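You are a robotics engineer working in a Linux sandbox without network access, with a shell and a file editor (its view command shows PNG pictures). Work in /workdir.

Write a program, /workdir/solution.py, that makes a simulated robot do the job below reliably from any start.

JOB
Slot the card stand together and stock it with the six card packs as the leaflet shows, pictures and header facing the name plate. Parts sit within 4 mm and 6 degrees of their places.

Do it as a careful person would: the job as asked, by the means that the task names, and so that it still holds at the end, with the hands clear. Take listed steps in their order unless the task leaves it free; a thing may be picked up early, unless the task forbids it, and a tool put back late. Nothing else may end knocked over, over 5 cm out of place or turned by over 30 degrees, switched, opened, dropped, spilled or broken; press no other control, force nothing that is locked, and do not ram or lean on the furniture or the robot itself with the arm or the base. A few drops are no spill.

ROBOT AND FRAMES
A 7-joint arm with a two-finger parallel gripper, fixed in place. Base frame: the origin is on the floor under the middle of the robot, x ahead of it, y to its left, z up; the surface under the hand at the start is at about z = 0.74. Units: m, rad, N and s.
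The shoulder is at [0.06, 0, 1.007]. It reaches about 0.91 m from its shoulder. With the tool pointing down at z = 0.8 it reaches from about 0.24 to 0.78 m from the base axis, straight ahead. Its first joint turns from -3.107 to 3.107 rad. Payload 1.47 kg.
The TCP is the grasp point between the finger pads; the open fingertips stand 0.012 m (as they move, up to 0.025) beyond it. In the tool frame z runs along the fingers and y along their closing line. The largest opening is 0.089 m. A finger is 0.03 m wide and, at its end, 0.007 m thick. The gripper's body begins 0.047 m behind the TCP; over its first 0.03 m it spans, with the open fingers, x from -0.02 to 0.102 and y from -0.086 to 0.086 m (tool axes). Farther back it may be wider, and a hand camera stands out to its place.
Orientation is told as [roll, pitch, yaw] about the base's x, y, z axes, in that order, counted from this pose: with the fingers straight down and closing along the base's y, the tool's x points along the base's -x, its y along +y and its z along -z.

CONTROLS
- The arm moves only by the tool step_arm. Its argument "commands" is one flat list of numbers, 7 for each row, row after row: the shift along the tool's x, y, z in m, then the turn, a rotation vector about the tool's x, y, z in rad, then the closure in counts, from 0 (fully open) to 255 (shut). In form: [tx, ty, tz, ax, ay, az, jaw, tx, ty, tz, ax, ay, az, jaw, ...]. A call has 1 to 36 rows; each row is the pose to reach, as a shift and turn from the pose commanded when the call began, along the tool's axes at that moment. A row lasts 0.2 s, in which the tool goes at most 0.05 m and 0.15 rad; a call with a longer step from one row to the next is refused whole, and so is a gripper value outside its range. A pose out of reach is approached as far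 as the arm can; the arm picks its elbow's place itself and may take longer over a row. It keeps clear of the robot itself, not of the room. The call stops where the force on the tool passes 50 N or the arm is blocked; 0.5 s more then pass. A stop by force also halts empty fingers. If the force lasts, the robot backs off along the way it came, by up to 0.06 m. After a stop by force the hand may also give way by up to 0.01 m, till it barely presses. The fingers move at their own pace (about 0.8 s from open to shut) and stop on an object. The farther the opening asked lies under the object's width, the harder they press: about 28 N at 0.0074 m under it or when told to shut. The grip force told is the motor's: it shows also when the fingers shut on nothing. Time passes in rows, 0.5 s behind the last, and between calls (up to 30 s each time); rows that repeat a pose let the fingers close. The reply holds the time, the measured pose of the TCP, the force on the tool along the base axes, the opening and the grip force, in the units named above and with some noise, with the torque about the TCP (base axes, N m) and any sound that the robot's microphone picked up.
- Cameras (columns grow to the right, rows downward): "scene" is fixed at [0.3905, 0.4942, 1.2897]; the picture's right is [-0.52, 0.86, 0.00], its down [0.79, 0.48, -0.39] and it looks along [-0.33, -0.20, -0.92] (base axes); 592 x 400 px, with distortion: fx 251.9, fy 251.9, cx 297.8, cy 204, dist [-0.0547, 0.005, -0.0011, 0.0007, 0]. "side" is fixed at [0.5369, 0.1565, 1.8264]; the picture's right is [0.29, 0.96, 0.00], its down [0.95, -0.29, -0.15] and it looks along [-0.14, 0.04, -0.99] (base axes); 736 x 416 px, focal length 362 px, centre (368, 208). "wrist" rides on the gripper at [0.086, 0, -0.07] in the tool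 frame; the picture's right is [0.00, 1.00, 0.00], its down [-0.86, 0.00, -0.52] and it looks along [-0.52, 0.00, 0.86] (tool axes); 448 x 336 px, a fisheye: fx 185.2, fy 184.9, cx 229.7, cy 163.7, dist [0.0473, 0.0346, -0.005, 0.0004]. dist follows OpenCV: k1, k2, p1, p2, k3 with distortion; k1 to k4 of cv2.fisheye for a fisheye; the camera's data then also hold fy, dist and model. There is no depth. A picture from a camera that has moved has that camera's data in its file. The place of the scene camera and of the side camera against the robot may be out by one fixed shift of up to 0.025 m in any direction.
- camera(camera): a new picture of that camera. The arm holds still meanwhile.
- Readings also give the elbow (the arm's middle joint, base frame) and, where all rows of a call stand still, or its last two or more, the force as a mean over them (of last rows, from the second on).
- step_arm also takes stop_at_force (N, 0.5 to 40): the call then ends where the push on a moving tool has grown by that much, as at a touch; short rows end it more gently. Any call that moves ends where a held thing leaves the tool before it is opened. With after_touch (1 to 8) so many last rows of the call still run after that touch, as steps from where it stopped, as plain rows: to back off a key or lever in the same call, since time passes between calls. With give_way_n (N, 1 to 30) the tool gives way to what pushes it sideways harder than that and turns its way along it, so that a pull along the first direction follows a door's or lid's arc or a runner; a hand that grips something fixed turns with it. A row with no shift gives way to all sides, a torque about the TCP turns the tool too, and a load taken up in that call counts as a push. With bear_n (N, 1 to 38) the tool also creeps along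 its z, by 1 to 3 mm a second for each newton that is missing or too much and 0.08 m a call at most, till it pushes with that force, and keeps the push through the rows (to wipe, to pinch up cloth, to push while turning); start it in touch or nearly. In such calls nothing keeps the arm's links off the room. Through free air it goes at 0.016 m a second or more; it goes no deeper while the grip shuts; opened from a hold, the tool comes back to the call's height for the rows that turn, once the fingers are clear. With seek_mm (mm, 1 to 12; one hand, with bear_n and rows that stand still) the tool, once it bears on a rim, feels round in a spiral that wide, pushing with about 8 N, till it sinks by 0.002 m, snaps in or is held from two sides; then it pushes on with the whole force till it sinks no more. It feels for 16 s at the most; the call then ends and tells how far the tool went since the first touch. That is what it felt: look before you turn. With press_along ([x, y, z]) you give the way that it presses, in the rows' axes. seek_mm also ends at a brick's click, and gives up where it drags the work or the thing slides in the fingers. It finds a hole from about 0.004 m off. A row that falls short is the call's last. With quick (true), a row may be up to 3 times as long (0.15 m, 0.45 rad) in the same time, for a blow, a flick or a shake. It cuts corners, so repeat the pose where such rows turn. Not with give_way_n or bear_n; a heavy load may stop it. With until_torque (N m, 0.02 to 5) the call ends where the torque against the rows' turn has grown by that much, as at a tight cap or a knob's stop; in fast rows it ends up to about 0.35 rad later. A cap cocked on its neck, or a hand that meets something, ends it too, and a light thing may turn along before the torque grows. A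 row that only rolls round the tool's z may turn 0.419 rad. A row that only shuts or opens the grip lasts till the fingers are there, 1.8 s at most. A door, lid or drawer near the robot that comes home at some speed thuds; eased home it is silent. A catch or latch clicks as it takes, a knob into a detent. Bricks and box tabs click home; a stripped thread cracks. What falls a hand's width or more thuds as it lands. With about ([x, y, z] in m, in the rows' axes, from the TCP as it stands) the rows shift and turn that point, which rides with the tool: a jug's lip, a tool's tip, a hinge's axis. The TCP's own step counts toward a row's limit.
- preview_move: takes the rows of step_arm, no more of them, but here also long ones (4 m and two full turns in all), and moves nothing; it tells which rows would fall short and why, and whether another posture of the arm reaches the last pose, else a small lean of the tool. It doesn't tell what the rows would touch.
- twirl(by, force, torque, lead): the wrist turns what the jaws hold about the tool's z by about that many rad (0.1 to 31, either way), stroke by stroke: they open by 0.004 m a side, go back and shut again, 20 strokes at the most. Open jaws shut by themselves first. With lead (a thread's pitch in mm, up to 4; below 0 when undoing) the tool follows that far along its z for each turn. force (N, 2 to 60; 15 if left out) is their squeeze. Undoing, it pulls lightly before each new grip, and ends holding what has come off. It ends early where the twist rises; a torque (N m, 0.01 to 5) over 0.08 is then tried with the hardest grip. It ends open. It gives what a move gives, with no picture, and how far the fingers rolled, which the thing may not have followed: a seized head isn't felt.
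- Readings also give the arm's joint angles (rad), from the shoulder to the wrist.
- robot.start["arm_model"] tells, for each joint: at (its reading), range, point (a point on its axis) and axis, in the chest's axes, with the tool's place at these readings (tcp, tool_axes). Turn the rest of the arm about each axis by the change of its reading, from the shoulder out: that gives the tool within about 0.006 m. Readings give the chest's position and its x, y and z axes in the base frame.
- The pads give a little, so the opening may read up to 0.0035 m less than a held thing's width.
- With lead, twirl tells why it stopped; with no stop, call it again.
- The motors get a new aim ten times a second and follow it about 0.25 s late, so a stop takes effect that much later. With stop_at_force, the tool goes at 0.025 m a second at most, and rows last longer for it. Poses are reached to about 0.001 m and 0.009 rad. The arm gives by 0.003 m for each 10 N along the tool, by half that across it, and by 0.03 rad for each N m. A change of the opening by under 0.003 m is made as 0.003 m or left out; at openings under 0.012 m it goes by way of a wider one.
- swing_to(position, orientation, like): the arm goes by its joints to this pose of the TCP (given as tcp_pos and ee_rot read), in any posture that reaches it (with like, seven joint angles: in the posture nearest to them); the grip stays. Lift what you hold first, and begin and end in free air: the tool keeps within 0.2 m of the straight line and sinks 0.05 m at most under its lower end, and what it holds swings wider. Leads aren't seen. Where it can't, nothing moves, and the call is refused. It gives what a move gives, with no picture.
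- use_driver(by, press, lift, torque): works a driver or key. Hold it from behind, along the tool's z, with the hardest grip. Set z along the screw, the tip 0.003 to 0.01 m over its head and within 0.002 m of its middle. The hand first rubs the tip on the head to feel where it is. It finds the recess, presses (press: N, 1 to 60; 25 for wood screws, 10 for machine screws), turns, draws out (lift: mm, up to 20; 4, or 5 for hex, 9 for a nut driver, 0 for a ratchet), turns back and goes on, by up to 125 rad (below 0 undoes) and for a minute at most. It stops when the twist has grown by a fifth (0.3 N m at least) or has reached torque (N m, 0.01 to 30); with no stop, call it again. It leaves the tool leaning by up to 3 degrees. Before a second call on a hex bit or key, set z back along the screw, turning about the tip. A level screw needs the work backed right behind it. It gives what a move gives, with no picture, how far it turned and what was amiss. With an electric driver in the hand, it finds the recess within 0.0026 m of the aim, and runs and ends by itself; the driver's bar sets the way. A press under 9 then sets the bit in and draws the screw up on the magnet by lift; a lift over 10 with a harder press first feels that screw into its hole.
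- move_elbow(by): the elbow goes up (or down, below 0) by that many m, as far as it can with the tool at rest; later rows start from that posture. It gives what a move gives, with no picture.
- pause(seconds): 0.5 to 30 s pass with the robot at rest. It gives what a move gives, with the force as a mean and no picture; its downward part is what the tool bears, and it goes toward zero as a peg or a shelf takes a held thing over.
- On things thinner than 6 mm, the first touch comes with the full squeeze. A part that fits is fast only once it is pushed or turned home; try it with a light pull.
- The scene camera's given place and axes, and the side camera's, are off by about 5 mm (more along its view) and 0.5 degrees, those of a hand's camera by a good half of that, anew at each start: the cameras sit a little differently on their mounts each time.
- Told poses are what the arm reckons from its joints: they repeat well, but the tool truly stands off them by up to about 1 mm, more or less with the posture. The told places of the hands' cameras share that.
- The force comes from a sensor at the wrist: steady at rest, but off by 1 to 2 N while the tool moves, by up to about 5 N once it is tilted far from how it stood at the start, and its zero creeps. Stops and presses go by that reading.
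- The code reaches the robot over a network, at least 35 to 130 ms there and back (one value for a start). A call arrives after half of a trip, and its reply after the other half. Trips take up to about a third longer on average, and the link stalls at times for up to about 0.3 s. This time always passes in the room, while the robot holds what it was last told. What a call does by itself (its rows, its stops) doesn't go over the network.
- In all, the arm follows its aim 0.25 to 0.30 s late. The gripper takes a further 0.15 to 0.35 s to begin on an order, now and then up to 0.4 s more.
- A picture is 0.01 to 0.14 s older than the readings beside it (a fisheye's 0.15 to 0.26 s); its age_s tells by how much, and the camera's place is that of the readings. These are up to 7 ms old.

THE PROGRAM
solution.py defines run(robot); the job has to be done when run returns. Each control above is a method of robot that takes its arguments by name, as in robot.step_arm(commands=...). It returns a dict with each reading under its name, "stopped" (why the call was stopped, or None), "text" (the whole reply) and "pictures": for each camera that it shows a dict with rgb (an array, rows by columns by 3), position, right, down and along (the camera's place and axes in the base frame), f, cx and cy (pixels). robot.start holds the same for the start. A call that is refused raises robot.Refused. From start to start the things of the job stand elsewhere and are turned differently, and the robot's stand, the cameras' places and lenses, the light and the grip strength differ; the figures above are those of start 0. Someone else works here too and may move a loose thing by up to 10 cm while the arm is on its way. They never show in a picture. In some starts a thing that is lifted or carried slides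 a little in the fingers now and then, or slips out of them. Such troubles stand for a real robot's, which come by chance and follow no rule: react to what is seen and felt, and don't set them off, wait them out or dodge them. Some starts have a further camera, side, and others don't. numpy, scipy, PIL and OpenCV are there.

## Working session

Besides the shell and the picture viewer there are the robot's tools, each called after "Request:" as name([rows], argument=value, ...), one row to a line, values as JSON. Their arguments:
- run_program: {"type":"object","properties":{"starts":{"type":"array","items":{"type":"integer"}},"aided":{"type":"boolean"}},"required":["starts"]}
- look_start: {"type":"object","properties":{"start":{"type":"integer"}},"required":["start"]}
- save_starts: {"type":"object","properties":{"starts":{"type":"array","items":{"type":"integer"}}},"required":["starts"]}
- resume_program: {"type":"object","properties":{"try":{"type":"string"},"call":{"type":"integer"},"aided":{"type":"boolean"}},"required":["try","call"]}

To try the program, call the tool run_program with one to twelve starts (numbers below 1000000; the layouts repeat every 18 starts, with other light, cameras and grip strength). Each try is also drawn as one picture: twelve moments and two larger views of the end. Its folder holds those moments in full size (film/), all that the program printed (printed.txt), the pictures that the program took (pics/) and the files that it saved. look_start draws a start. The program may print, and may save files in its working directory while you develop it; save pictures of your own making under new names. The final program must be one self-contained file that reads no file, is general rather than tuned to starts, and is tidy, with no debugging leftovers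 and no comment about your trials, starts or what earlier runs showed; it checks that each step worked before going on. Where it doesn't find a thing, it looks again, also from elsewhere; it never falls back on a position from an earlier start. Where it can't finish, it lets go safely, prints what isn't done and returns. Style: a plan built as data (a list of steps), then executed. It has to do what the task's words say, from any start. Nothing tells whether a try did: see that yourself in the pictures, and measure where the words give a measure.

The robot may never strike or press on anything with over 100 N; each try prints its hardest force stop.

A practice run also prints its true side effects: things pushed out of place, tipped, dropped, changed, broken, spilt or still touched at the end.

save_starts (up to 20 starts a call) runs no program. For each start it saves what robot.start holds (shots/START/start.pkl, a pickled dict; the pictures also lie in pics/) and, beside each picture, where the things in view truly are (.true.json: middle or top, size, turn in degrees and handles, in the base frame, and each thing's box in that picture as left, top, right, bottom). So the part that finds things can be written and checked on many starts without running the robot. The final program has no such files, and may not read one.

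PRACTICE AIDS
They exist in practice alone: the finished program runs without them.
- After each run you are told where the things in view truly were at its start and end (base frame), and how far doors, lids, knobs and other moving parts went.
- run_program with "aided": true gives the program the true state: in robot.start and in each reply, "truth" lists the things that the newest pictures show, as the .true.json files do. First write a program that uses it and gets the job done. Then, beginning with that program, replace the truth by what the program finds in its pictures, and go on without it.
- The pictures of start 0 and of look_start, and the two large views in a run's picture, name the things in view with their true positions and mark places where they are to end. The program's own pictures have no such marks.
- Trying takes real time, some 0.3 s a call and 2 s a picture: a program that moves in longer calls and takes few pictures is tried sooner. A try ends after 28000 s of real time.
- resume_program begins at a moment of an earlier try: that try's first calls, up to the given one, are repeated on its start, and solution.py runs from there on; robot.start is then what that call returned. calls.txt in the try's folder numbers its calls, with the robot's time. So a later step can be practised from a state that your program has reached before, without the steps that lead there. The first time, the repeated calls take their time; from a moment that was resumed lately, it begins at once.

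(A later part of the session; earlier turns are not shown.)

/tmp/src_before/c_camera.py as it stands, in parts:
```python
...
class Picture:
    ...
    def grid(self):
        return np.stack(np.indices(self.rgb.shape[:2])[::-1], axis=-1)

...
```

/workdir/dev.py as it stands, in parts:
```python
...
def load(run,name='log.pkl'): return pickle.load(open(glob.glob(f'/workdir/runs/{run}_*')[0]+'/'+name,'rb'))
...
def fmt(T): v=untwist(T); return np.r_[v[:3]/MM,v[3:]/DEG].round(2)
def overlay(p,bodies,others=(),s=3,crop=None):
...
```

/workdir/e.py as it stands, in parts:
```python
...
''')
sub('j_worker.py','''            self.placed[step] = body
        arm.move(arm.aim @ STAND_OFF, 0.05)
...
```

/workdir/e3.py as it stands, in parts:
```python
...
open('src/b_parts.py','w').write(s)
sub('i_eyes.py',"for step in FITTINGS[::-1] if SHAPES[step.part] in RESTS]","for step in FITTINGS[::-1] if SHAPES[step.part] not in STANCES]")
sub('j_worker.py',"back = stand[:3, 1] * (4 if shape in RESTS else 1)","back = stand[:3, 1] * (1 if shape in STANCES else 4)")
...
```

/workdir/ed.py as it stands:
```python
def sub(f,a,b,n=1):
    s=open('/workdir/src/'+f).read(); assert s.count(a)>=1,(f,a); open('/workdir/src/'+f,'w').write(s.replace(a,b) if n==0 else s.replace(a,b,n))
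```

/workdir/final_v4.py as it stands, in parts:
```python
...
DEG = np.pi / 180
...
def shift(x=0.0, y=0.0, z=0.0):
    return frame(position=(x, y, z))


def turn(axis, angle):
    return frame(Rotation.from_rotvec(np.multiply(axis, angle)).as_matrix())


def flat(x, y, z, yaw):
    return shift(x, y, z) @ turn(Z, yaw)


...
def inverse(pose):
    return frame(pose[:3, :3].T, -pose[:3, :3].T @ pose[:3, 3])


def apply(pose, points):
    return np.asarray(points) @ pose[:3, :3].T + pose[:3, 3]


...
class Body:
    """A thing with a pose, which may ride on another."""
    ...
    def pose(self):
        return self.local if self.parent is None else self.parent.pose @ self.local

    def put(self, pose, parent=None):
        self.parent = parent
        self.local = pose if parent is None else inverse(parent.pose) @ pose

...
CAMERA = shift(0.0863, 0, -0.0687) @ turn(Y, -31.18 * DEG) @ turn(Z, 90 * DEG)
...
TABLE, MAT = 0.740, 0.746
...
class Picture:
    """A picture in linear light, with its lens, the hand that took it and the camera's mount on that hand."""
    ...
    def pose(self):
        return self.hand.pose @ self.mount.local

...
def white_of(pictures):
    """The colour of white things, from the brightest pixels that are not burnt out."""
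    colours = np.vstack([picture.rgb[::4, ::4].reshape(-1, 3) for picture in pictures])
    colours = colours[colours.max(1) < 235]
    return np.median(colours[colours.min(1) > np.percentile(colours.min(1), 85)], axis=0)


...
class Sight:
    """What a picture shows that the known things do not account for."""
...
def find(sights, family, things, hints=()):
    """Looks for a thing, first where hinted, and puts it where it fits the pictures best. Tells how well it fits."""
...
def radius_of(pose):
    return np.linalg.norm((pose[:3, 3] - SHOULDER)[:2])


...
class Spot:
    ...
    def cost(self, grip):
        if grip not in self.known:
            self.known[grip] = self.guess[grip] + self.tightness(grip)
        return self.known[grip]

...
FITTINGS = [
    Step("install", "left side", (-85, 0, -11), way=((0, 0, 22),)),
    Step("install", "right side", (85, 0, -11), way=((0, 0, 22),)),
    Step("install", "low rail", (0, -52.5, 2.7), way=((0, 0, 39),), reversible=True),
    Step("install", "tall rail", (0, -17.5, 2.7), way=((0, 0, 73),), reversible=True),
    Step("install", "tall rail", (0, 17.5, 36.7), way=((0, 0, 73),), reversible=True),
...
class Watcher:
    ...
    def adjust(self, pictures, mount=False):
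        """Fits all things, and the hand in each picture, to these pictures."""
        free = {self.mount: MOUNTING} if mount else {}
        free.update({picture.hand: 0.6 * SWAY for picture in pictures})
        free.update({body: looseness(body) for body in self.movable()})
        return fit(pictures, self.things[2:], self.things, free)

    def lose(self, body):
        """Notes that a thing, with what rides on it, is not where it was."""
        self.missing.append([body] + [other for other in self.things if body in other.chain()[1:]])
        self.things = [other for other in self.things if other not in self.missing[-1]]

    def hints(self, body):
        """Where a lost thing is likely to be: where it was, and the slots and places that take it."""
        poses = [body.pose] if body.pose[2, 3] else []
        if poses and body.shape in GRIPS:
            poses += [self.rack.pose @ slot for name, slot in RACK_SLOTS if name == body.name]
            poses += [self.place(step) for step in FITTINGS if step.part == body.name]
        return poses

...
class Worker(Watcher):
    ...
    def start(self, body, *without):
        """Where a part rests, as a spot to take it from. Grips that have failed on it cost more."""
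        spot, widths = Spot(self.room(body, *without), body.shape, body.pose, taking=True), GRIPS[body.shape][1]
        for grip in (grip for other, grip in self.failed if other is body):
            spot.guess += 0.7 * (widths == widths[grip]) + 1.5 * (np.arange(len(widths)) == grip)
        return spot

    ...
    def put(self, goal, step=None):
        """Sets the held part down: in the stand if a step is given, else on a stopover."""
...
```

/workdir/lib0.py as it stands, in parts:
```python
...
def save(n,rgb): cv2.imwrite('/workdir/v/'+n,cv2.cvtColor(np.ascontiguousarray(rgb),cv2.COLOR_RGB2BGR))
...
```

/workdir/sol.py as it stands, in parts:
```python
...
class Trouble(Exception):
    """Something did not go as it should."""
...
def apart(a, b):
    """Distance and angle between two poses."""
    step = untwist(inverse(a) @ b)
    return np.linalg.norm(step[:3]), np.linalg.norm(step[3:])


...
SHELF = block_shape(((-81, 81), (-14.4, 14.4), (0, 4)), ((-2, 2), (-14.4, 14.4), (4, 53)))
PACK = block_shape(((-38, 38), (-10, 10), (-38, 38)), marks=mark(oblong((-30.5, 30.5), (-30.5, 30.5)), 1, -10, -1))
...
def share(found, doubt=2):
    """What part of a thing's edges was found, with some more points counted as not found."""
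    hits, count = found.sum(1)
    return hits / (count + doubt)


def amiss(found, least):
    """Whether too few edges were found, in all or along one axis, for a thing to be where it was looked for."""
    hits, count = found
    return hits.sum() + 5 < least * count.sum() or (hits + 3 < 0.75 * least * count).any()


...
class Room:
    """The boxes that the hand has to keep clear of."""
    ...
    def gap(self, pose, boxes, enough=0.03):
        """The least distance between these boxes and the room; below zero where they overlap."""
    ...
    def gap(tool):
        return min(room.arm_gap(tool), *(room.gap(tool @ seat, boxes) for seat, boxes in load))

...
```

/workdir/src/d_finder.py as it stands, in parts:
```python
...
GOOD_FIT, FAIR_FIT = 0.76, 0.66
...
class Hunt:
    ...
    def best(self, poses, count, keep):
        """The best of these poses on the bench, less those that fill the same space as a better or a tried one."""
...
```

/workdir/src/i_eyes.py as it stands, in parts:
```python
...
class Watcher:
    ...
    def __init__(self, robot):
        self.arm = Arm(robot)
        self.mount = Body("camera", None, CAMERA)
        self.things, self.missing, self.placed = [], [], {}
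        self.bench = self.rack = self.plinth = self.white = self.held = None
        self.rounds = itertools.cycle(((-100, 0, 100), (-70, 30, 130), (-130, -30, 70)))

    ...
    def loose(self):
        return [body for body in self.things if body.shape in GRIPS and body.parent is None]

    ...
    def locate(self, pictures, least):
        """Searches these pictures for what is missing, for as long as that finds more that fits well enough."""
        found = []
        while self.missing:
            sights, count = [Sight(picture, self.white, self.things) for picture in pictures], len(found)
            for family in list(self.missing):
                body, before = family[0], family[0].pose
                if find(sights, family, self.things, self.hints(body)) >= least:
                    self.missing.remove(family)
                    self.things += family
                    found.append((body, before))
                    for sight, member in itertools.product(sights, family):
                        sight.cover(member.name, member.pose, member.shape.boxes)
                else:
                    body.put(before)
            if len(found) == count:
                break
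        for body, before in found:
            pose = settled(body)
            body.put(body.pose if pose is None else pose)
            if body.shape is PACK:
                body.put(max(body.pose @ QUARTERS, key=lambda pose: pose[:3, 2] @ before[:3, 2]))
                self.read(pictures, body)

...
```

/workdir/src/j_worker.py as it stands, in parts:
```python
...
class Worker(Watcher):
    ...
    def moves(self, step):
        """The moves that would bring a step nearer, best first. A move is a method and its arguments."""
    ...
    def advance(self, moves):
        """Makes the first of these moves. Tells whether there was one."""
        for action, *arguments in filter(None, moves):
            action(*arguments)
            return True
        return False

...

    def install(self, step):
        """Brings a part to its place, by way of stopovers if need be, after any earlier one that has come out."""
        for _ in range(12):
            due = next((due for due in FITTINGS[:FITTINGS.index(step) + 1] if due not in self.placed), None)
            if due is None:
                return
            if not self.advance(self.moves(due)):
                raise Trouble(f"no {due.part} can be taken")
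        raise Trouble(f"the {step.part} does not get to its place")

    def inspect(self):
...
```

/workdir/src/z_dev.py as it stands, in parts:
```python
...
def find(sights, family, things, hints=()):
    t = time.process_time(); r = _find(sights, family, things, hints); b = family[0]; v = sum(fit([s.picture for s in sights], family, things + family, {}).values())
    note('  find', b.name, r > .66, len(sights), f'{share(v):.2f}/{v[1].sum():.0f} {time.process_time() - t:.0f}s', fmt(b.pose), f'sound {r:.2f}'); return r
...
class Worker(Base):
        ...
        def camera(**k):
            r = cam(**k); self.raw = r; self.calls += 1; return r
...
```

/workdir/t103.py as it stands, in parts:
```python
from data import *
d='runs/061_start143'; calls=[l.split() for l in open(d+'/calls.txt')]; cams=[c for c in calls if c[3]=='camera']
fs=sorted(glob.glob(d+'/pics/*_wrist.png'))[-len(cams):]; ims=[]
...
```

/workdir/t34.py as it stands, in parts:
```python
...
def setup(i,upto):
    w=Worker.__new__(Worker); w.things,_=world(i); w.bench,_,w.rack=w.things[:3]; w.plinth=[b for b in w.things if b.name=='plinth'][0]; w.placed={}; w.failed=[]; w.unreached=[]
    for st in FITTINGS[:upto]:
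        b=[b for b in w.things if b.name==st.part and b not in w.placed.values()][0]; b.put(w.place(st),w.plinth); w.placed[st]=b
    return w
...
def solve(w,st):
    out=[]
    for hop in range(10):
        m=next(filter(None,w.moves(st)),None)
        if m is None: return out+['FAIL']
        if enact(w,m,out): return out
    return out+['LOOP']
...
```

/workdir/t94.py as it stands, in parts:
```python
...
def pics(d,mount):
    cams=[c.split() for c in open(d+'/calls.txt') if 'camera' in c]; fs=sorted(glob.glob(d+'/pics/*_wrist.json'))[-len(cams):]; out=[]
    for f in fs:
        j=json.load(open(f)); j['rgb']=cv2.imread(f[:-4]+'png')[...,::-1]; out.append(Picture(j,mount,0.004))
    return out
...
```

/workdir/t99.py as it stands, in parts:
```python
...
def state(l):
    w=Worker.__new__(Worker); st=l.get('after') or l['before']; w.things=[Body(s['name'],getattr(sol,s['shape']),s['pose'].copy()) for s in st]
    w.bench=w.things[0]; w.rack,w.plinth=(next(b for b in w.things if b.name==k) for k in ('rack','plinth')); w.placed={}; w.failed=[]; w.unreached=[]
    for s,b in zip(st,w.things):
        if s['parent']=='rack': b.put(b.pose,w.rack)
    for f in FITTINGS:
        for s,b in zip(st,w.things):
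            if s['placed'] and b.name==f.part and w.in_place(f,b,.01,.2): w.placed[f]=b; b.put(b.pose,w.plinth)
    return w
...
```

View /workdir/v/s.png

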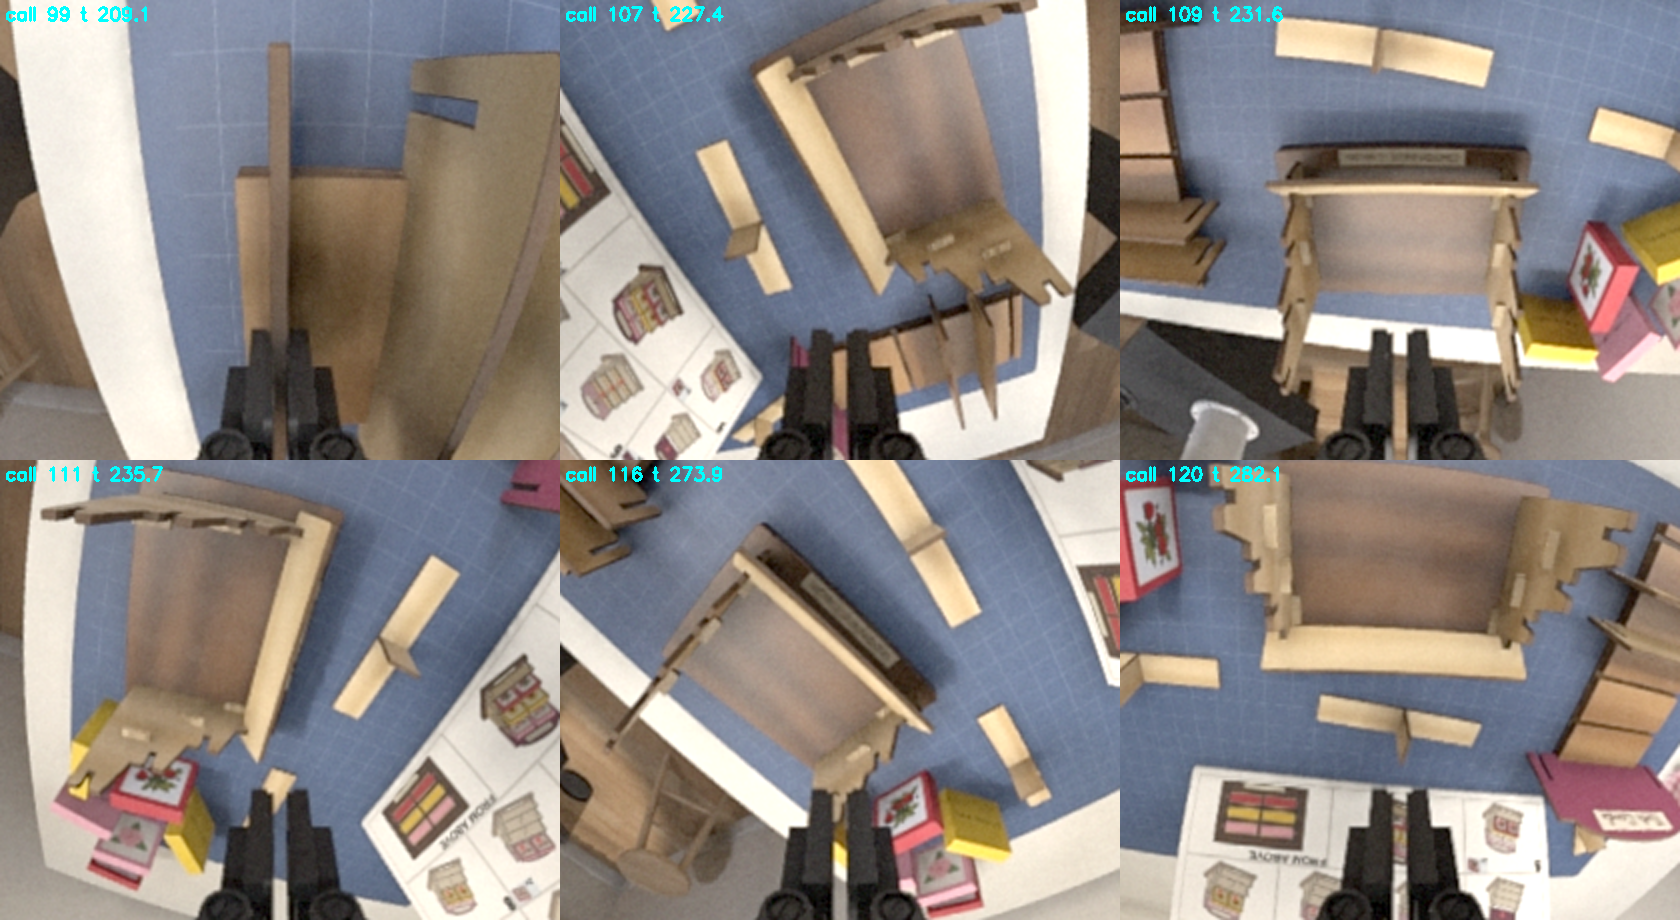

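```bash
cd /workdir; cat > solution.py <<'E'
import pickle
def run(robot):
    r = robot.camera(camera='wrist')
    pickle.dump(r['truth'], open('truth.pkl', 'wb'))
    print([t for t in r['truth'] if 'low' in t['name'] or 'plinth' in t['name']])
E
cat t3.py | head -40; cat src/d_finder.py | sed -n 215,372p
```

```text
from dev import *
import time,sys
def world(i):
    T=truth(i)
    lr=[t for t in T if t['name']=='low rail'][0]
    K=flat(*lr['centre'][:2],MAT,lr['yaw']*DEG); B=K@shift(.25,.233)
    W=[Body('bench',BENCH,B),Body('leaflet',LEAFLET,B@LEAFLET_PLACE),Body('rack',RACK,K)]
    W+=[Body(n,SHAPES[n],K@p) for n,p in RACK_SLOTS]
    for t in T:
        if any(k in t['name'] for k in('plinth','shelf','pack')): W.append(Body(t['name'].split()[-1] if 'pack' not in t['name'] else t['name'].split()[0]+' pack',*true_pose(t)))
    return W,B
if __name__=='__main__':
  for i in eval(sys.argv[1]):
    w=Worker.__new__(Worker); w.things,_=world(i); w.bench=w.things[0]; w.plinth=[b for b in w.things if b.name=='plinth'][0]; w.placed={}; out=[]; t0=time.time()
    for b in (x for _ in range(3) for x in w.screened()):
        g,goal=w.aside(b); out.append(f"ASIDE {b.name} {g and int(lean_of(b.pose@GRIPS[b.shape][0][g])/DEG)} {goal and fmt(inverse(w.bench.pose)@goal.pose).round()}")
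        if goal: b.put(goal.pose)
    for n,step in enumerate(PLAN):
      for hop in range(4):
        try: b,g,goal,final=w.choose(step)
        except Trouble: out.append(step.part+' FAIL'); break
        lean=lambda T:int(np.arccos(np.clip(-T[2,2],-1,1))/DEG+.5)
        cam=goal.tools[g][:3,0]@w.plinth.pose[:3,1]
        if n>=6 or not final: out.append(f"{step.part[:3]}{'' if final else '*'}{'B' if final and cam>.3 else ''} {lean(b.pose@GRIPS[b.shape][0][g])}/w{GRIPS[b.shape][1][g]*1000:.0f}")
        b.put(goal.pose@shift(z=-.0035*(b.shape is PACK and final)))
        if final: w.placed[step]=b; break
    print(i,f'{time.time()-t0:.0f}s',' '.join(out),flush=True)
        freedom, tries = ((1, 1, 0, 0, 0, 18), 16) if self.level else ((1, 1, 1, 18, 18, 18), 32)
        for size in sizes:
            steps = size * self.random.normal(size=(len(poses), tries, 6)) * freedom
            steps *= self.random.random(steps.shape) < 0.7 * (np.arange(tries) > 0)[:, None]
            turns = Rotation.from_rotvec(steps[..., 3:].reshape(-1, 3)).as_matrix().reshape(-1, tries, 3, 3)
            moved = np.repeat(poses[:, None], tries, axis=1)
            moved[..., :3, :3] = turns @ moved[..., :3, :3]
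            moved[..., :3, 3] += steps[..., :3] + (poses[:, None] - moved)[..., :3, :3] @ self.middle
            merits = self.merits(self.grounded(moved).reshape(-1, 4, 4), count).reshape(-1, tries)
            poses = moved[np.arange(len(poses)), merits.argmax(1)]
        return poses

    def best(self, poses, count, keep):
        """The best of these poses on the bench, less those that fill the same space as a better or a tried one."""
        spread, kept = np.diag(2 * self.points.std(0)), list(self.tried)

        def bulk(pose):
            return np.c_[pose[:3, :3] @ spread @ pose[:3, :3].T, apply(pose, self.middle)]

        bulks = [bulk(pose) for pose in kept]
        for pose in poses[np.argsort(-self.merits(poses, count))[:20 * keep]]:
            fresh = not bulks or np.linalg.norm(np.array(bulks) - bulk(pose), axis=(1, 2)).min() > 0.014
            on_bench = apply(inverse(self.bench) @ pose, self.middle)[0] > SPACE[0, 0]
            if fresh and on_bench and len(kept) < len(self.tried) + keep:
                kept.append(pose)
                bulks.append(bulk(pose))
        return np.array(kept[len(self.tried):]).reshape(-1, 4, 4)

    def flipped(self, poses):
        """Each pose with its half turns, which fill about the same space."""
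        middle = max(self.shape.boxes, key=lambda box: box[1].prod())[0]
        flips = [shift(*middle) @ turn(axis, np.pi) @ shift(*-middle) for axis in (0 * Z, Z, X, Y)]
        return (poses[:, None] @ np.array(flips[:2 if self.shape in FIXTURES else 4])).reshape(-1, 4, 4)

    def candidates(self, level):
        """A few new poses that fit the hues well: flat on the bench, or else in any way."""
        self.level = level
        poses = self.best(self.seeds(4000 if level else 9000), 60, 40)
        poses = self.best(self.climb(poses, np.geomspace(0.015, 0.005, 6), 80), 300, 8)
        poses = self.best(self.climb(self.flipped(poses), np.geomspace(0.008, 0.003, 5), 160), 600, 6)
        poses = self.climb(poses, np.geomspace(0.004, 0.001, 5), 400)
        self.tried += list(poses)
        return poses


class Trace(Hunt):
    """The same search by edges instead of hues, for wood that has fallen on wood."""

    def __init__(self, sights, family, bench):
        super().__init__(sights, family, bench)
        self.maps = [sight.strange_edges() for sight in sights]
        self.order = self.random.permutation(len(self.shape.points))

    def merits(self, poses, count):
        """How much more of the thing's edges would lie on new edges in the pictures than by chance."""
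        shape, chosen, total = self.shape, self.order[:count], np.zeros(len(poses))
        for sight, (telling, off, planes) in zip(self.sights, self.maps):
            seen = inverse(sight.picture.pose) @ poses
            turned = seen[:, :3, :3].transpose(0, 2, 1)
            local, tangents = shape.points[chosen] @ turned + seen[:, None, :3, 3], shape.tangents[chosen] @ turned
            index, distance, shows = sight.lookup(local)
            facing = np.minimum(*(dot(local, shape.normals[chosen, k] @ turned) for k in (0, 1))) < 0
            length = np.sqrt(1.001 - (dot(local, tangents) / distance) ** 2)
            askew = dot(planes[index], tangents) / length
            match = 1 / (1 + (off[index] / 1.5) ** 2 + (askew / 0.15) ** 2)
            total += (shows * facing * telling[index] * length * (match - 0.15)).mean(1)
        return total

    def wires(self):
        """Points in space, with their directions, that lie on new edges in three pictures or more."""
        points = []
        for sight, (_, off, _) in zip(self.sights, self.maps):
            if (off == 0).any():
                index, eye = self.random.choice(np.flatnonzero(off == 0), 60000), sight.picture.pose[:3, 3]
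                distance = sight.depth[index] - 0.004 - 0.2 * self.random.random(len(index)) ** 2
                points.append(eye + sight.rays[index] * distance[:, None])
        points, normals = np.vstack([*points, Z]), []
        for sight, (_, off, planes) in zip(self.sights, self.maps):
            index, _, shows = sight.lookup(apply(inverse(sight.picture.pose), points))
            normals.append((shows & (off[index] < 1.1))[:, None] * planes[index] @ sight.picture.pose[:3, :3].T)
        normals = np.stack(normals, axis=1)
        likely = np.argsort(-normals.any(2).sum(1))[:20000]
        points, normals = points[likely], normals[likely]
        spread, axes = np.linalg.eigh(normals.transpose(0, 2, 1) @ normals)
        votes = (normals.any(2) * (np.abs(normals @ axes[..., :1])[..., 0] < 0.07)).sum(1) + spread[:, 1].clip(0, 0.3)
        best = np.argsort(-votes)[:1500]
        return points[best], axes[best, :, 0]

    def seeds(self, count):
        """Random poses that lay an edge of the thing along such a point."""
        points, ways = self.wires()
        wire, own = self.random.integers(len(points), size=count), self.random.choice(self.order, count)
        frames = []
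        for first in (ways[wire] * self.random.choice((1, -1), (count, 1)), self.shape.tangents[own]):
            second = unit(np.cross(first, self.random.normal(size=(count, 3))))
            frames.append(np.stack([first, second, np.cross(first, second)], axis=2))
        poses = np.tile(np.eye(4), (count, 1, 1))
        poses[:, :3, :3] = frames[0] @ frames[1].transpose(0, 2, 1)
        poses[:, :3, 3] = points[wire] - np.einsum("nij,nj->ni", poses[:, :3, :3], self.shape.points[own])
        return poses


def leeway(body, along, across):
    """The give of a thing, in mm and degrees alike: as it slides on a level face, and as it lifts or tips."""
    up = np.abs(body.pose[2, :3])
    across *= body.shape not in FIXTURES
    return give(*(along + (across - along) * up), *(across + (along - across) * up))


def settled(body, angle=2 * DEG, height=2.5 * MM):
    """The pose of a thing made to rest flat on table, mat, rack or plinth, or None if it is not this close to that."""
    pose = body.pose
    down = np.abs(pose[2, :3]).argmax()
    axis = np.cross(pose[:3, down] * np.sign(pose[2, down]), Z)
    pose = frame(turn(axis, 1)[:3, :3] @ pose[:3, :3], pose[:3, 3])
    drop = min((level - lowest(pose, body.shape.boxes) for level in (TABLE, MAT, MAT + 0.018)), key=abs)
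    return shift(z=drop) @ pose if np.linalg.norm(axis) < angle and abs(drop) < height else None


def find(sights, family, things, hints=()):
    """Looks for a thing, first where hinted, and puts it where it fits the pictures best. Tells how well it fits."""
    body, pictures, bench = family[0], [sight.picture for sight in sights], things[0].pose
    hunt, rivals = Hunt(sights, family, bench), [Hunt(sights, [Body(name, PACK, bench)], bench) for name in PRINTS]
    trace = Trace(sights, family, bench) if body.shape in PLYWOOD else None
    trials = [(0, 0, 0, body.pose)]

    def weigh(poses, tipping, hinted=False):
        for pose in poses:
            body.put(pose)
            for size in (4, 1.5):
                found = sum(fit(pictures, family, things + family, {body: leeway(body, size, tipping * size)}).values())
            (total,), (purity,) = hunt.gain(body.pose[None], 1500)
            own = body.shape is not PACK or all(rival.gain(body.pose[None], 1500)[0] < total + 0.01 for rival in rivals)
            lines = trace.merits(body.pose[None], 2000)[0] if trace else 0
            divider = hinted and body.shape is SHELF and share(found[:, 1:], 10) > 0.6
            signs = total * (own and purity > 0.08) + max(0, lines - 0.2) + 0.5 * divider
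            free = body.shape not in (SHELF, PACK) or Room(things).gap(body.pose, body.shape.boxes) > -0.004
            free &= all(apart(other.pose, body.pose)[0] > 0.01 for other in things if other.shape is body.shape)
            sound = share(found, 20) * (free and signs > 0.05 and found[0].sum() > 25 and not amiss(found, 0.6))
            trials.append((signs * sound ** 4 * (0.8 if settled(body) is None else 1), sound, len(trials), body.pose))

    weigh(hints, 0.5, hinted=True)
    for way, level in ((hunt, True), (hunt, body.shape in FIXTURES), (trace, False)) * 2:
        if way and max(trials)[1] < GOOD_FIT:
            poses = way.candidates(level)
            weigh(poses[:2] if body.shape in FIXTURES else poses, 0.7 if level else 1)
    if body.shape not in (*FIXTURES, PACK) and max(trials)[1]:
        weigh(hunt.flipped(max(trials)[3][None])[1:], 1)
        body.put(max(trials)[3])
        rest = settled(body, 14 * DEG, 5 * MM)
        weigh([] if rest is None else [rest], 0.03)
    poses = np.array([max(trials)[3], max(trials)[3] @ HALF_TURN])
    body.put(poses[hunt.merits(poses, 5000).argmax() if body.shape in (PLINTH, PACK, HEADER) else 0])
    return max(trials)[1]


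# The ink of each picture in tenths, every ten degrees clockwise from the top on two circles (mm).
# The sunflower's heart sits a little above the middle.
```

Request:
resume_program(try="061_start143", call=106, aided=true)

```text
start 143: the program ran to its end; ended at 227 s after 1 calls; force stops 0; side effects: none; picture: runs/062_start143/film.png
truly, at the start (base frame, m): stand plinth middle [0.554, 0.123, 0.755], turned 143.0 degrees; stepped side middle [0.393, 0.348, 0.824], turned -133.0 degrees; stepped side middle [0.436, 0.393, 0.824], turned -133.0 degrees; low rail middle [0.3, 0.249, 0.771], turned -43.0 degrees; tall rail middle [0.331, 0.282, 0.788], turned -43.0 degrees; tall rail middle [0.361, 0.315, 0.788], turned -43.0 degrees; header panel middle [0.471, 0.431, 0.814], turned -43.0 degrees; divided shelf middle [0.801, 0.051, 0.772], turned -43.0 degrees; strawberry card pack middle [0.684, -0.015, 0.784], turned -128.0 degrees; strawberry card pack middle [0.79, -0.157, 0.784], turned -145.0 degrees; divided shelf middle [0.926, 0.04, 0.772], turned 116.0 degrees; sunflower card pack middle [0.766, -0.02, 0.784], turned -12.0 degrees; sunflower card pack middle [0.62, -0.053, 0.784], turned -47.0 degrees; divided shelf middle [0.634, 0.251, 0.772], turned 133.0 degrees; rose card pack middle [0.762, -0.117, 0.784], turned -137.0 degrees; rose card pack middle [0.68, -0.111, 0.784], turned 30.0 degrees
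truly, at the end (base frame, m): stand plinth middle [0.555, 0.123, 0.755], turned 143.0 degrees; stepped side middle [0.619, 0.074, 0.825], turned 143.0 degrees; stepped side middle [0.491, 0.172, 0.825], turned 143.0 degrees; low rail middle [0.589, 0.167, 0.796], turned 143.0 degrees; tall rail middle [0.331, 0.282, 0.788], turned -43.0 degrees; tall rail middle [0.361, 0.315, 0.788], turned -43.0 degrees; header panel middle [0.471, 0.431, 0.814], turned -43.0 degrees; divided shelf middle [0.801, 0.051, 0.772], turned -43.0 degrees; strawberry card pack middle [0.684, -0.015, 0.784], turned -128.0 degrees; strawberry card pack middle [0.79, -0.157, 0.784], turned -145.0 degrees; divided shelf middle [0.51, 0.557, 0.772], turned 77.0 degrees; sunflower card pack middle [0.766, -0.02, 0.784], turned -12.0 degrees; sunflower card pack middle [0.62, -0.053, 0.784], turned -47.0 degrees; divided shelf middle [0.634, 0.251, 0.772], turned 133.0 degrees; rose card pack middle [0.762, -0.117, 0.784], turned -137.0 degrees; rose card pack middle [0.68, -0.111, 0.784], turned 30.0 degrees
[{'name': 'stand plinth', 'centre': [0.555, 0.123, 0.755], 'size': [0.21, 0.15, 0.018], 'yaw': 143.0, 'tilt': 0, 'foot_top_z': [0.746, 0.764]}, {'name': 'low rail', 'centre': [0.589, 0.167, 0.796], 'size': [0.196, 0.005, 0.038], 'yaw': 143.0, 'tilt': 33, 'foot_top_z': [0.779, 0.814]}, {'name': 'sunflower card pack', 'centre': [0.766, -0.02, 0.784], 'size': [0.076, 0.02, 0.076], 'yaw': -12.0, 'tilt': 0, 'foot_top_z': [0.746, 0.822]}, {'name': 'sunflower card pack', 'centre': [0.62, -0.053, 0.784], 'size': [0.076, 0.02, 0.076], 'yaw': -47.0, 'tilt': 0, 'foot_top_z': [0.746, 0.822]}]
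```

```bash
cd /workdir && cp final_v4.py solution.py; cat > t104.py <<'E'
from t34 import *
w=setup(143%18,2); st=FITTINGS[2]; b=[b for b in w.things if b.name=='low rail'][0]
print(apply(inverse(w.plinth.pose),np.array([.589,.167,.796])))
c=apply(inverse(w.plinth.pose),np.array([.589,.167,.796]))
b.put(w.plinth.pose@shift(0,c[1],c[2])@turn(X,33*DEG)@shift(z=-.019))
s=w.start(b); cost=np.array([s.cost(g) for g in range(len(s.guess))]); print(np.isfinite(s.guess).sum(),np.isfinite(cost).sum(),np.sort(cost)[:5])
t=time.time(); print(solve(w,st),time.time()-t)
# what find gives from the pictures
d='runs/061_start143'; calls=[l.split() for l in open(d+'/calls.txt')]; cams=[c for c in calls if c[3]=='camera']
fs=sorted(glob.glob(d+'/pics/*_wrist.json'))[-len(cams):]
def P(f,mount,width=.004):
    j=json.load(open(f)); j['rgb']=cv2.imread(f[:-4]+'png')[...,::-1]; return Picture(j,mount,width)
w=setup(143%18,2); w.mount=Body('camera',None,CAMERA); w.missing=[]; w.things=[x for x in w.things]
S=[P(f,w.mount) for f in fs[1:11]]; w.white=white_of(S)
b=[b for b in w.things if b.name=='low rail'][0]; w.lose(b)
far=max((x for x in w.things if x.name=='shelf'),key=lambda x:radius_of(x.pose)); far.put(flat(.51,.557,MAT,77*DEG))
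for k in range(0,18,3):
    pics=[P(f,w.mount) for c,f in zip(cams,fs) if int(c[0])>=107][k:k+3]
    for _ in range(3 if k==0 else 1): w.adjust(pics,mount=True)
    if b in w.things: w.lose(b)
    r=find([Sight(p,w.white,w.things) for p in pics],[b],w.things,w.hints(b) if k==0 else []); print(k,round(r,2),fmt(inverse(w.plinth.pose)@b.pose),apply(inverse(w.plinth.pose)@b.pose,.019*Z)*1000)
    if k==0:
        w.things.append(b); w.missing=[]; s=w.start(b); cost=np.array([s.cost(g) for g in range(len(s.guess))]); print(np.isfinite(s.guess).sum(),np.isfinite(cost).sum(),np.sort(cost)[:5]); break
E
python3 t104.py
```

```text
{'l': 982, 'r': 982, 'low': 910, 'tall': 958, 'head': 838, 'shelf': 1766, 'pack': 2224}
[-0.001 -0.056  0.032]
220 120 [0.538 0.538 0.538 0.538 0.538]
['low w5 34>10'] 0.008429527282714844
0 0.85 [ -7.91 -40.28 -31.99   0.94   0.89   0.17] [ -7.612 -40.589 -12.999]
251 0 [inf inf inf inf inf]
```

```bash
cd /workdir && cat >> t104.py <<'E'
save('s.png',grid([overlay(p,[b],w.things[2:-1],s=3,crop=(90,20,370,250)) for p in pics],3))
E
python3 t104.py >/dev/null; cat t33.py; sed -n 1,60p src/d_finder.py | grep -n "GOOD_FIT\|FAIR_FIT"; grep -n "def share" -B2 -A22 src/c_camera.py; grep -n "^RACK\b\|^PLINTH\b\|^RACK =\|^PLINTH =" -A4 src/b_parts.py; grep -n "def side_shape" -A18 src/b_parts.py;  grep -n "def panel" -A14 src/b_parts.py
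```

```text
# replays find on a take_stock episode: run i j name
from data import *
import time
def episode(n,i,j,name,hint=True):
    L=log(n); P=[pic_m(L[k]) for k in range(i,j)]; B=bodies_of(L[i],'before'); white=L[-1]['white']
    S=[Sight(p,white,B) for p in P]
    prev=[s for l in L[:i] for s in l['before'] if s['name']==name and not s['held'] and not any(np.allclose(s['pose'],b.pose,atol=.004) for b in B)]
    b=Body(name,SHAPES[name],np.eye(4)); t=time.time()
    r=find(S,[b],B,[prev[-1]['pose']] if hint and prev else [])
    print(n,i,j,name,r,f'{time.time()-t:.0f}s',len(b.found),fmt(b.pose), apply(b.pose,b.shape.boxes[0,0]))
    for c in sorted(b.found,key=lambda c:-c[0])[:4]: print('    ',round(c[0],2),round(c[1],2),np.round(c[4],2),c[2],fmt(c[3]).round())
    print('   truth',[(t['centre'],t['tilt']) for k in (i+1,) for t in L[k]['truth'] or [] if name.split()[0] in t['name']])
    return P,B,b
if __name__=='__main__':
    for e in eval(sys.argv[1]): episode(*e)
7:GOOD_FIT, FAIR_FIT = 0.76, 0.66
207-
208-
209:def share(found, doubt=2):
210-    """What part of a thing's edges was found, with some more points counted as not found."""
211-    hits, count = found.sum(1)
212-    return hits / (count + doubt)
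213-
214-
215-def amiss(found, least):
216-    """Whether too few edges were found, in all or along one axis, for a thing to be where it was looked for."""
217-    hits, count = found
218-    return hits.sum() + 5 < least * count.sum() or (hits + 3 < 0.75 * least * count).any()
100:PLINTH = block_shape(((-105, 105), (-75, 75), (-18, 0)), only=lambda at: at[2] > -5 and at[1] > -70,
101-                     marks=[edge for x in (-85, 85) for edge in mark(oblong((x - 3.2, x + 3.2), (-56, 56)), 2, 0, 1)])
102-LEFT_SIDE, RIGHT_SIDE = side_shape(1), side_shape(-1)
103-LOW_RAIL, TALL_RAIL, HEADER = panel_shape(38, 12.5), panel_shape(72, 46.5), panel_shape(100, 46.5, arch=25)
104-SHELF = block_shape(((-81, 81), (-14.4, 14.4), (0, 4)), ((-2, 2), (-14.4, 14.4), (4, 53)))
--
108:RACK = block_shape(((-60, 60), (-14, 264), (0, 18)), only=lambda at: at[2] > 10)
109-LEAFLET = block_shape(((-211, 211), (0, 303), (-4, 0)))
110-
111-SHAPES = {"left side": LEFT_SIDE, "right side": RIGHT_SIDE, "low rail": LOW_RAIL, "tall rail": TALL_RAIL,
112-          "header": HEADER, "shelf": SHELF, "rose pack": PACK, "sunflower pack": PACK, "strawberry pack": PACK}
73:def side_shape(inward):
74-    outline = [(-65, 11.5), (-55, 11.5), (-55, 0), (55, 0), (55, 11.5), (65, 11.5)]
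75-    boxes, edges = [box(PLY, (-55, 55), (0, 12))], []
76-    for row, top in zip(SLOT_ROWS[::-1], STEP_TOPS[::-1]):
77-        outline += [(min(row + 13.1, 65), top), *notch(row, top, top - 16), (max(row - 12.4, -65), top)]
78-        boxes.append(box(PLY, (row - 12.4, 65), (max(top - 34, 11.5), top)))
79-        if top > STEP_TOPS[0]:
80-            boxes.append(box(PLY, (row - 17, row), (top - 34, top - 17)))
81-            ledge = sorted((2.5 * inward, 9.5 * inward)), (row - 28.5, row - 6.5), (top - 64, top - 59)
82-            boxes.append(box(*ledge))
83-            edges += prism(oblong(*ledge[:2]), 2, ledge[2], lambda at: abs(at[0]) > 4 and at[2] > top - 60)
84-    return Shape(edges + prism(outline, 0, PLY), boxes)
85-
86-
87-def panel_shape(height, depth, arch=0):
88-    top = [(80 * np.cos(a), height + arch * np.sin(a)) for a in np.linspace(0, np.pi, 15)] if arch else []
89-    outline = [(-98, 0), *notch(-85, 0, depth), *notch(85, 0, depth), (98, 0), (98, height), *top, (-98, height)]
90-    boxes = [box((-98, 98), PLY, (0, height))]
91-    boxes += [box((-x, x), PLY, (height, z - 0.3)) for x, z in top[1:7]]
87:def panel_shape(height, depth, arch=0):
88-    top = [(80 * np.cos(a), height + arch * np.sin(a)) for a in np.linspace(0, np.pi, 15)] if arch else []
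89-    outline = [(-98, 0), *notch(-85, 0, depth), *notch(85, 0, depth), (98, 0), (98, height), *top, (-98, height)]
90-    boxes = [box((-98, 98), PLY, (0, height))]
91-    boxes += [box((-x, x), PLY, (height, z - 0.3)) for x, z in top[1:7]]
92-    return Shape(prism([(z, x) for x, z in outline[::-1]], 1, PLY), boxes)
93-
94-
95-def block_shape(*blocks, marks=(), only=None):
96-    edges = [edge for x, y, z in blocks for edge in prism(oblong(x, y), 2, z, only)]
97-    return Shape(edges + list(marks), [box(*block) for block in blocks])
98-
99-
100-PLINTH = block_shape(((-105, 105), (-75, 75), (-18, 0)), only=lambda at: at[2] > -5 and at[1] > -70,
101-                     marks=[edge for x in (-85, 85) for edge in mark(oblong((x - 3.2, x + 3.2), (-56, 56)), 2, 0, 1)])
```

View /workdir/v/s.png

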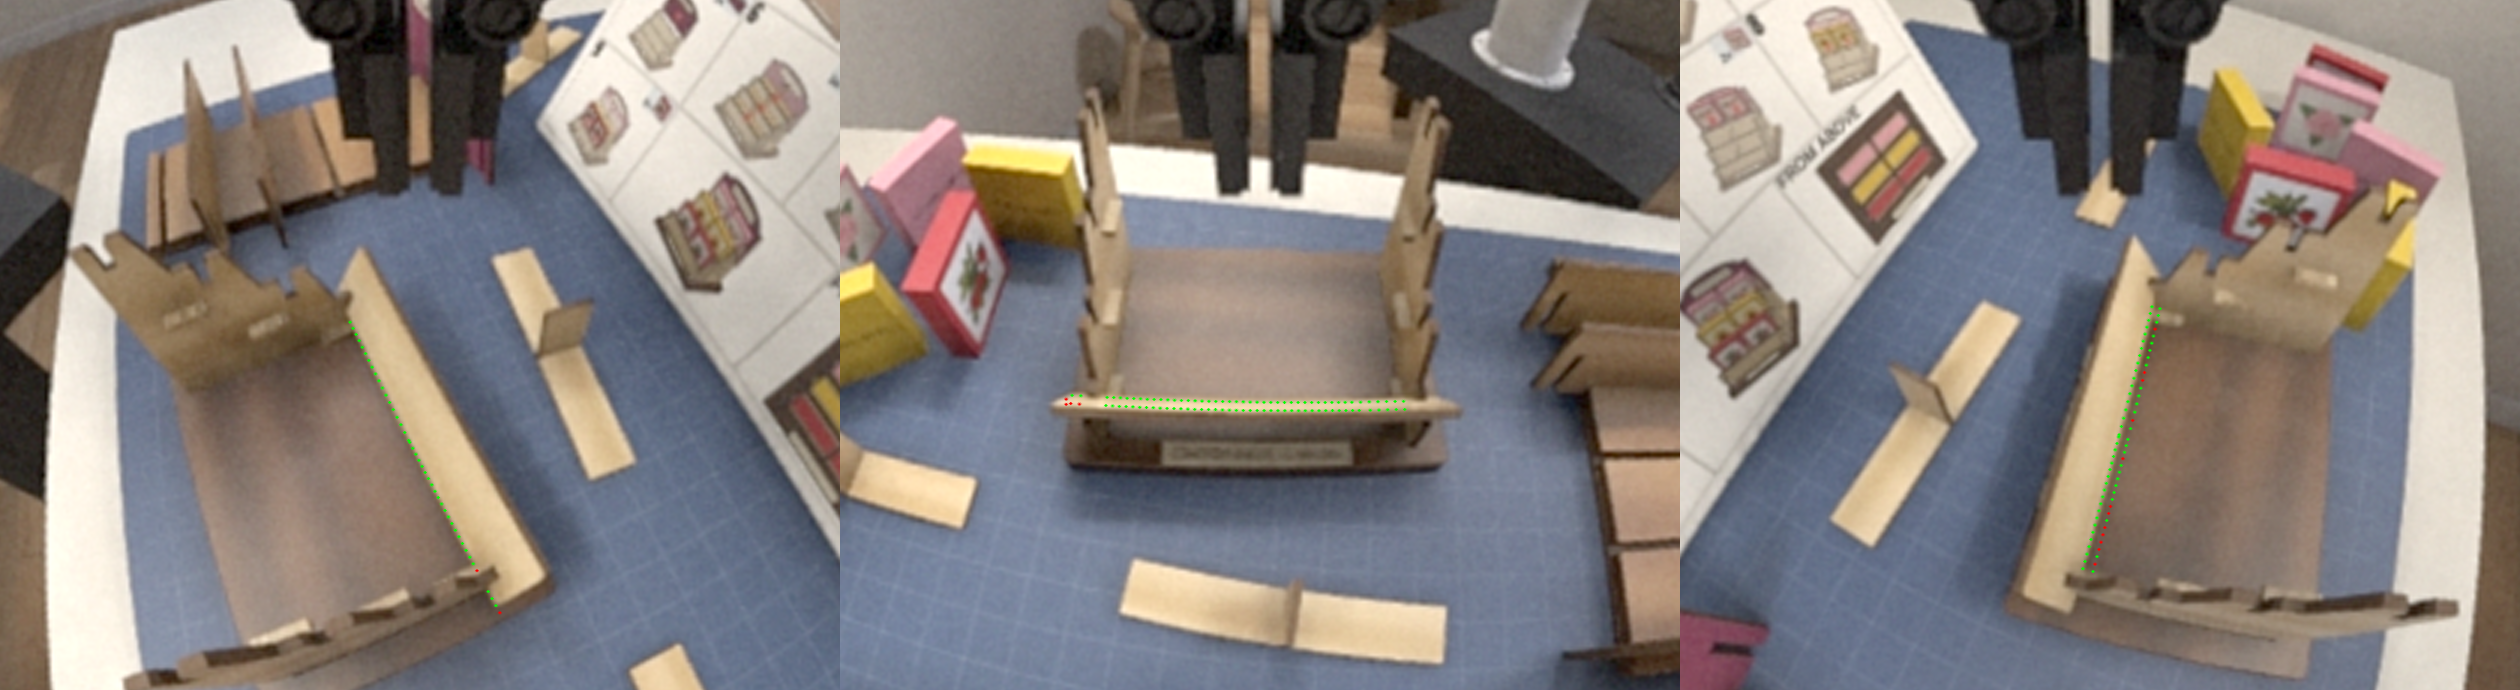

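```bash
cd /workdir && python3 - <<'E'
from ed import sub
sub('d_finder.py','''def find(sights, family, things, hints=()):
    """Looks for a thing, first where hinted, and puts it where it fits the pictures best. Tells how well it fits."""
''','''def has_room(body, things):
    """Whether a thing could be where it is: not sunk into another, nor in the place of its twin."""
    room, middle = Room(things), apply(body.pose, body.shape.points.mean(0))
    return (room.gap(shift(*middle + 0.003 * Z), np.zeros((1, 2, 3))) > 0
            and (body.shape not in (SHELF, PACK) or room.gap(body.pose, body.shape.boxes) > -0.004)
            and all(apart(other.pose, body.pose)[0] > 0.01 for other in things if other.shape is body.shape))


def find(sights, family, things, hints=(), enough=GOOD_FIT):
    """Looks for a thing, first where hinted, and puts it where it fits the pictures best. Tells how well it fits."""
''')
sub('d_finder.py','''            free = body.shape not in (SHELF, PACK) or Room(things).gap(body.pose, body.shape.boxes) > -0.004
            free &= all(apart(other.pose, body.pose)[0] > 0.01 for other in things if other.shape is body.shape)
            sound = share(found, 20) * (free and signs > 0.05 and found[0].sum() > 25 and not amiss(found, 0.6))
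''','''            shown = signs > 0.05 and found[0].sum() > 25 and not amiss(found, 0.6)
            sound = share(found, 20) * (shown and has_room(body, things))
''')
sub('d_finder.py','''        if way and max(trials)[1] < GOOD_FIT:''','''        if way and max(trials)[1] < enough:''')
sub('i_eyes.py','''        self.things, self.missing, self.placed = [], [], {}
''','''        self.things, self.missing, self.doubted, self.placed = [], [], [], {}
''')
sub('i_eyes.py','''                if find(sights, family, self.things, self.hints(body)) >= least:
''','''                if find(sights, family, self.things, self.hints(body), 1 if body in self.doubted else GOOD_FIT) >= least:
''')
sub('j_worker.py','''            if not self.advance(self.moves(due)):
                raise Trouble(f"no {due.part} can be taken")
''','''            if not self.advance(self.moves(due)):
                self.doubt(due.part)
                raise Trouble(f"no {due.part} can be taken")
''')
sub('j_worker.py','''    def install(self, step):''','''    def doubt(self, name):
        """Has the loose parts of a kind that no grip fits searched for afresh, as their poses may be mistaken."""
        for body in self.loose():
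            if body.name == name and body not in self.doubted:
                self.focus = body.pose[:3, 3]
                self.doubted.append(body)
                self.lose(body)

    def install(self, step):''')
E
awk 'length>120' src/[a-y]_*.py; sed -i 's/def find(sights, family, things, hints=()):/def find(sights, family, things, hints=(), *a):/; s/r = _find(sights, family, things, hints)/r = _find(sights, family, things, hints, *a)/' src/z_dev.py; sed -i 's/w.unreached=\[\]/w.unreached=[]; w.doubted=[]/' t34.py t99.py; time python3 t104.py
```

```text
                if find(sights, family, self.things, self.hints(body), 1 if body in self.doubted else GOOD_FIT) >= least:
{'l': 982, 'r': 982, 'low': 910, 'tall': 958, 'head': 838, 'shelf': 1766, 'pack': 2224}
[-0.001 -0.056  0.032]
220 120 [0.538 0.538 0.538 0.538 0.538]
['low w5 34>10'] 0.009830236434936523
0 0.77 [   0.02  -78.15   20.04 -118.42   -0.4     0.18] [ -0.078 -61.437  10.999]
71 0 [inf inf inf inf inf]
real	0m7.741s
user	0m11.100s
sys	0m0.171s
```

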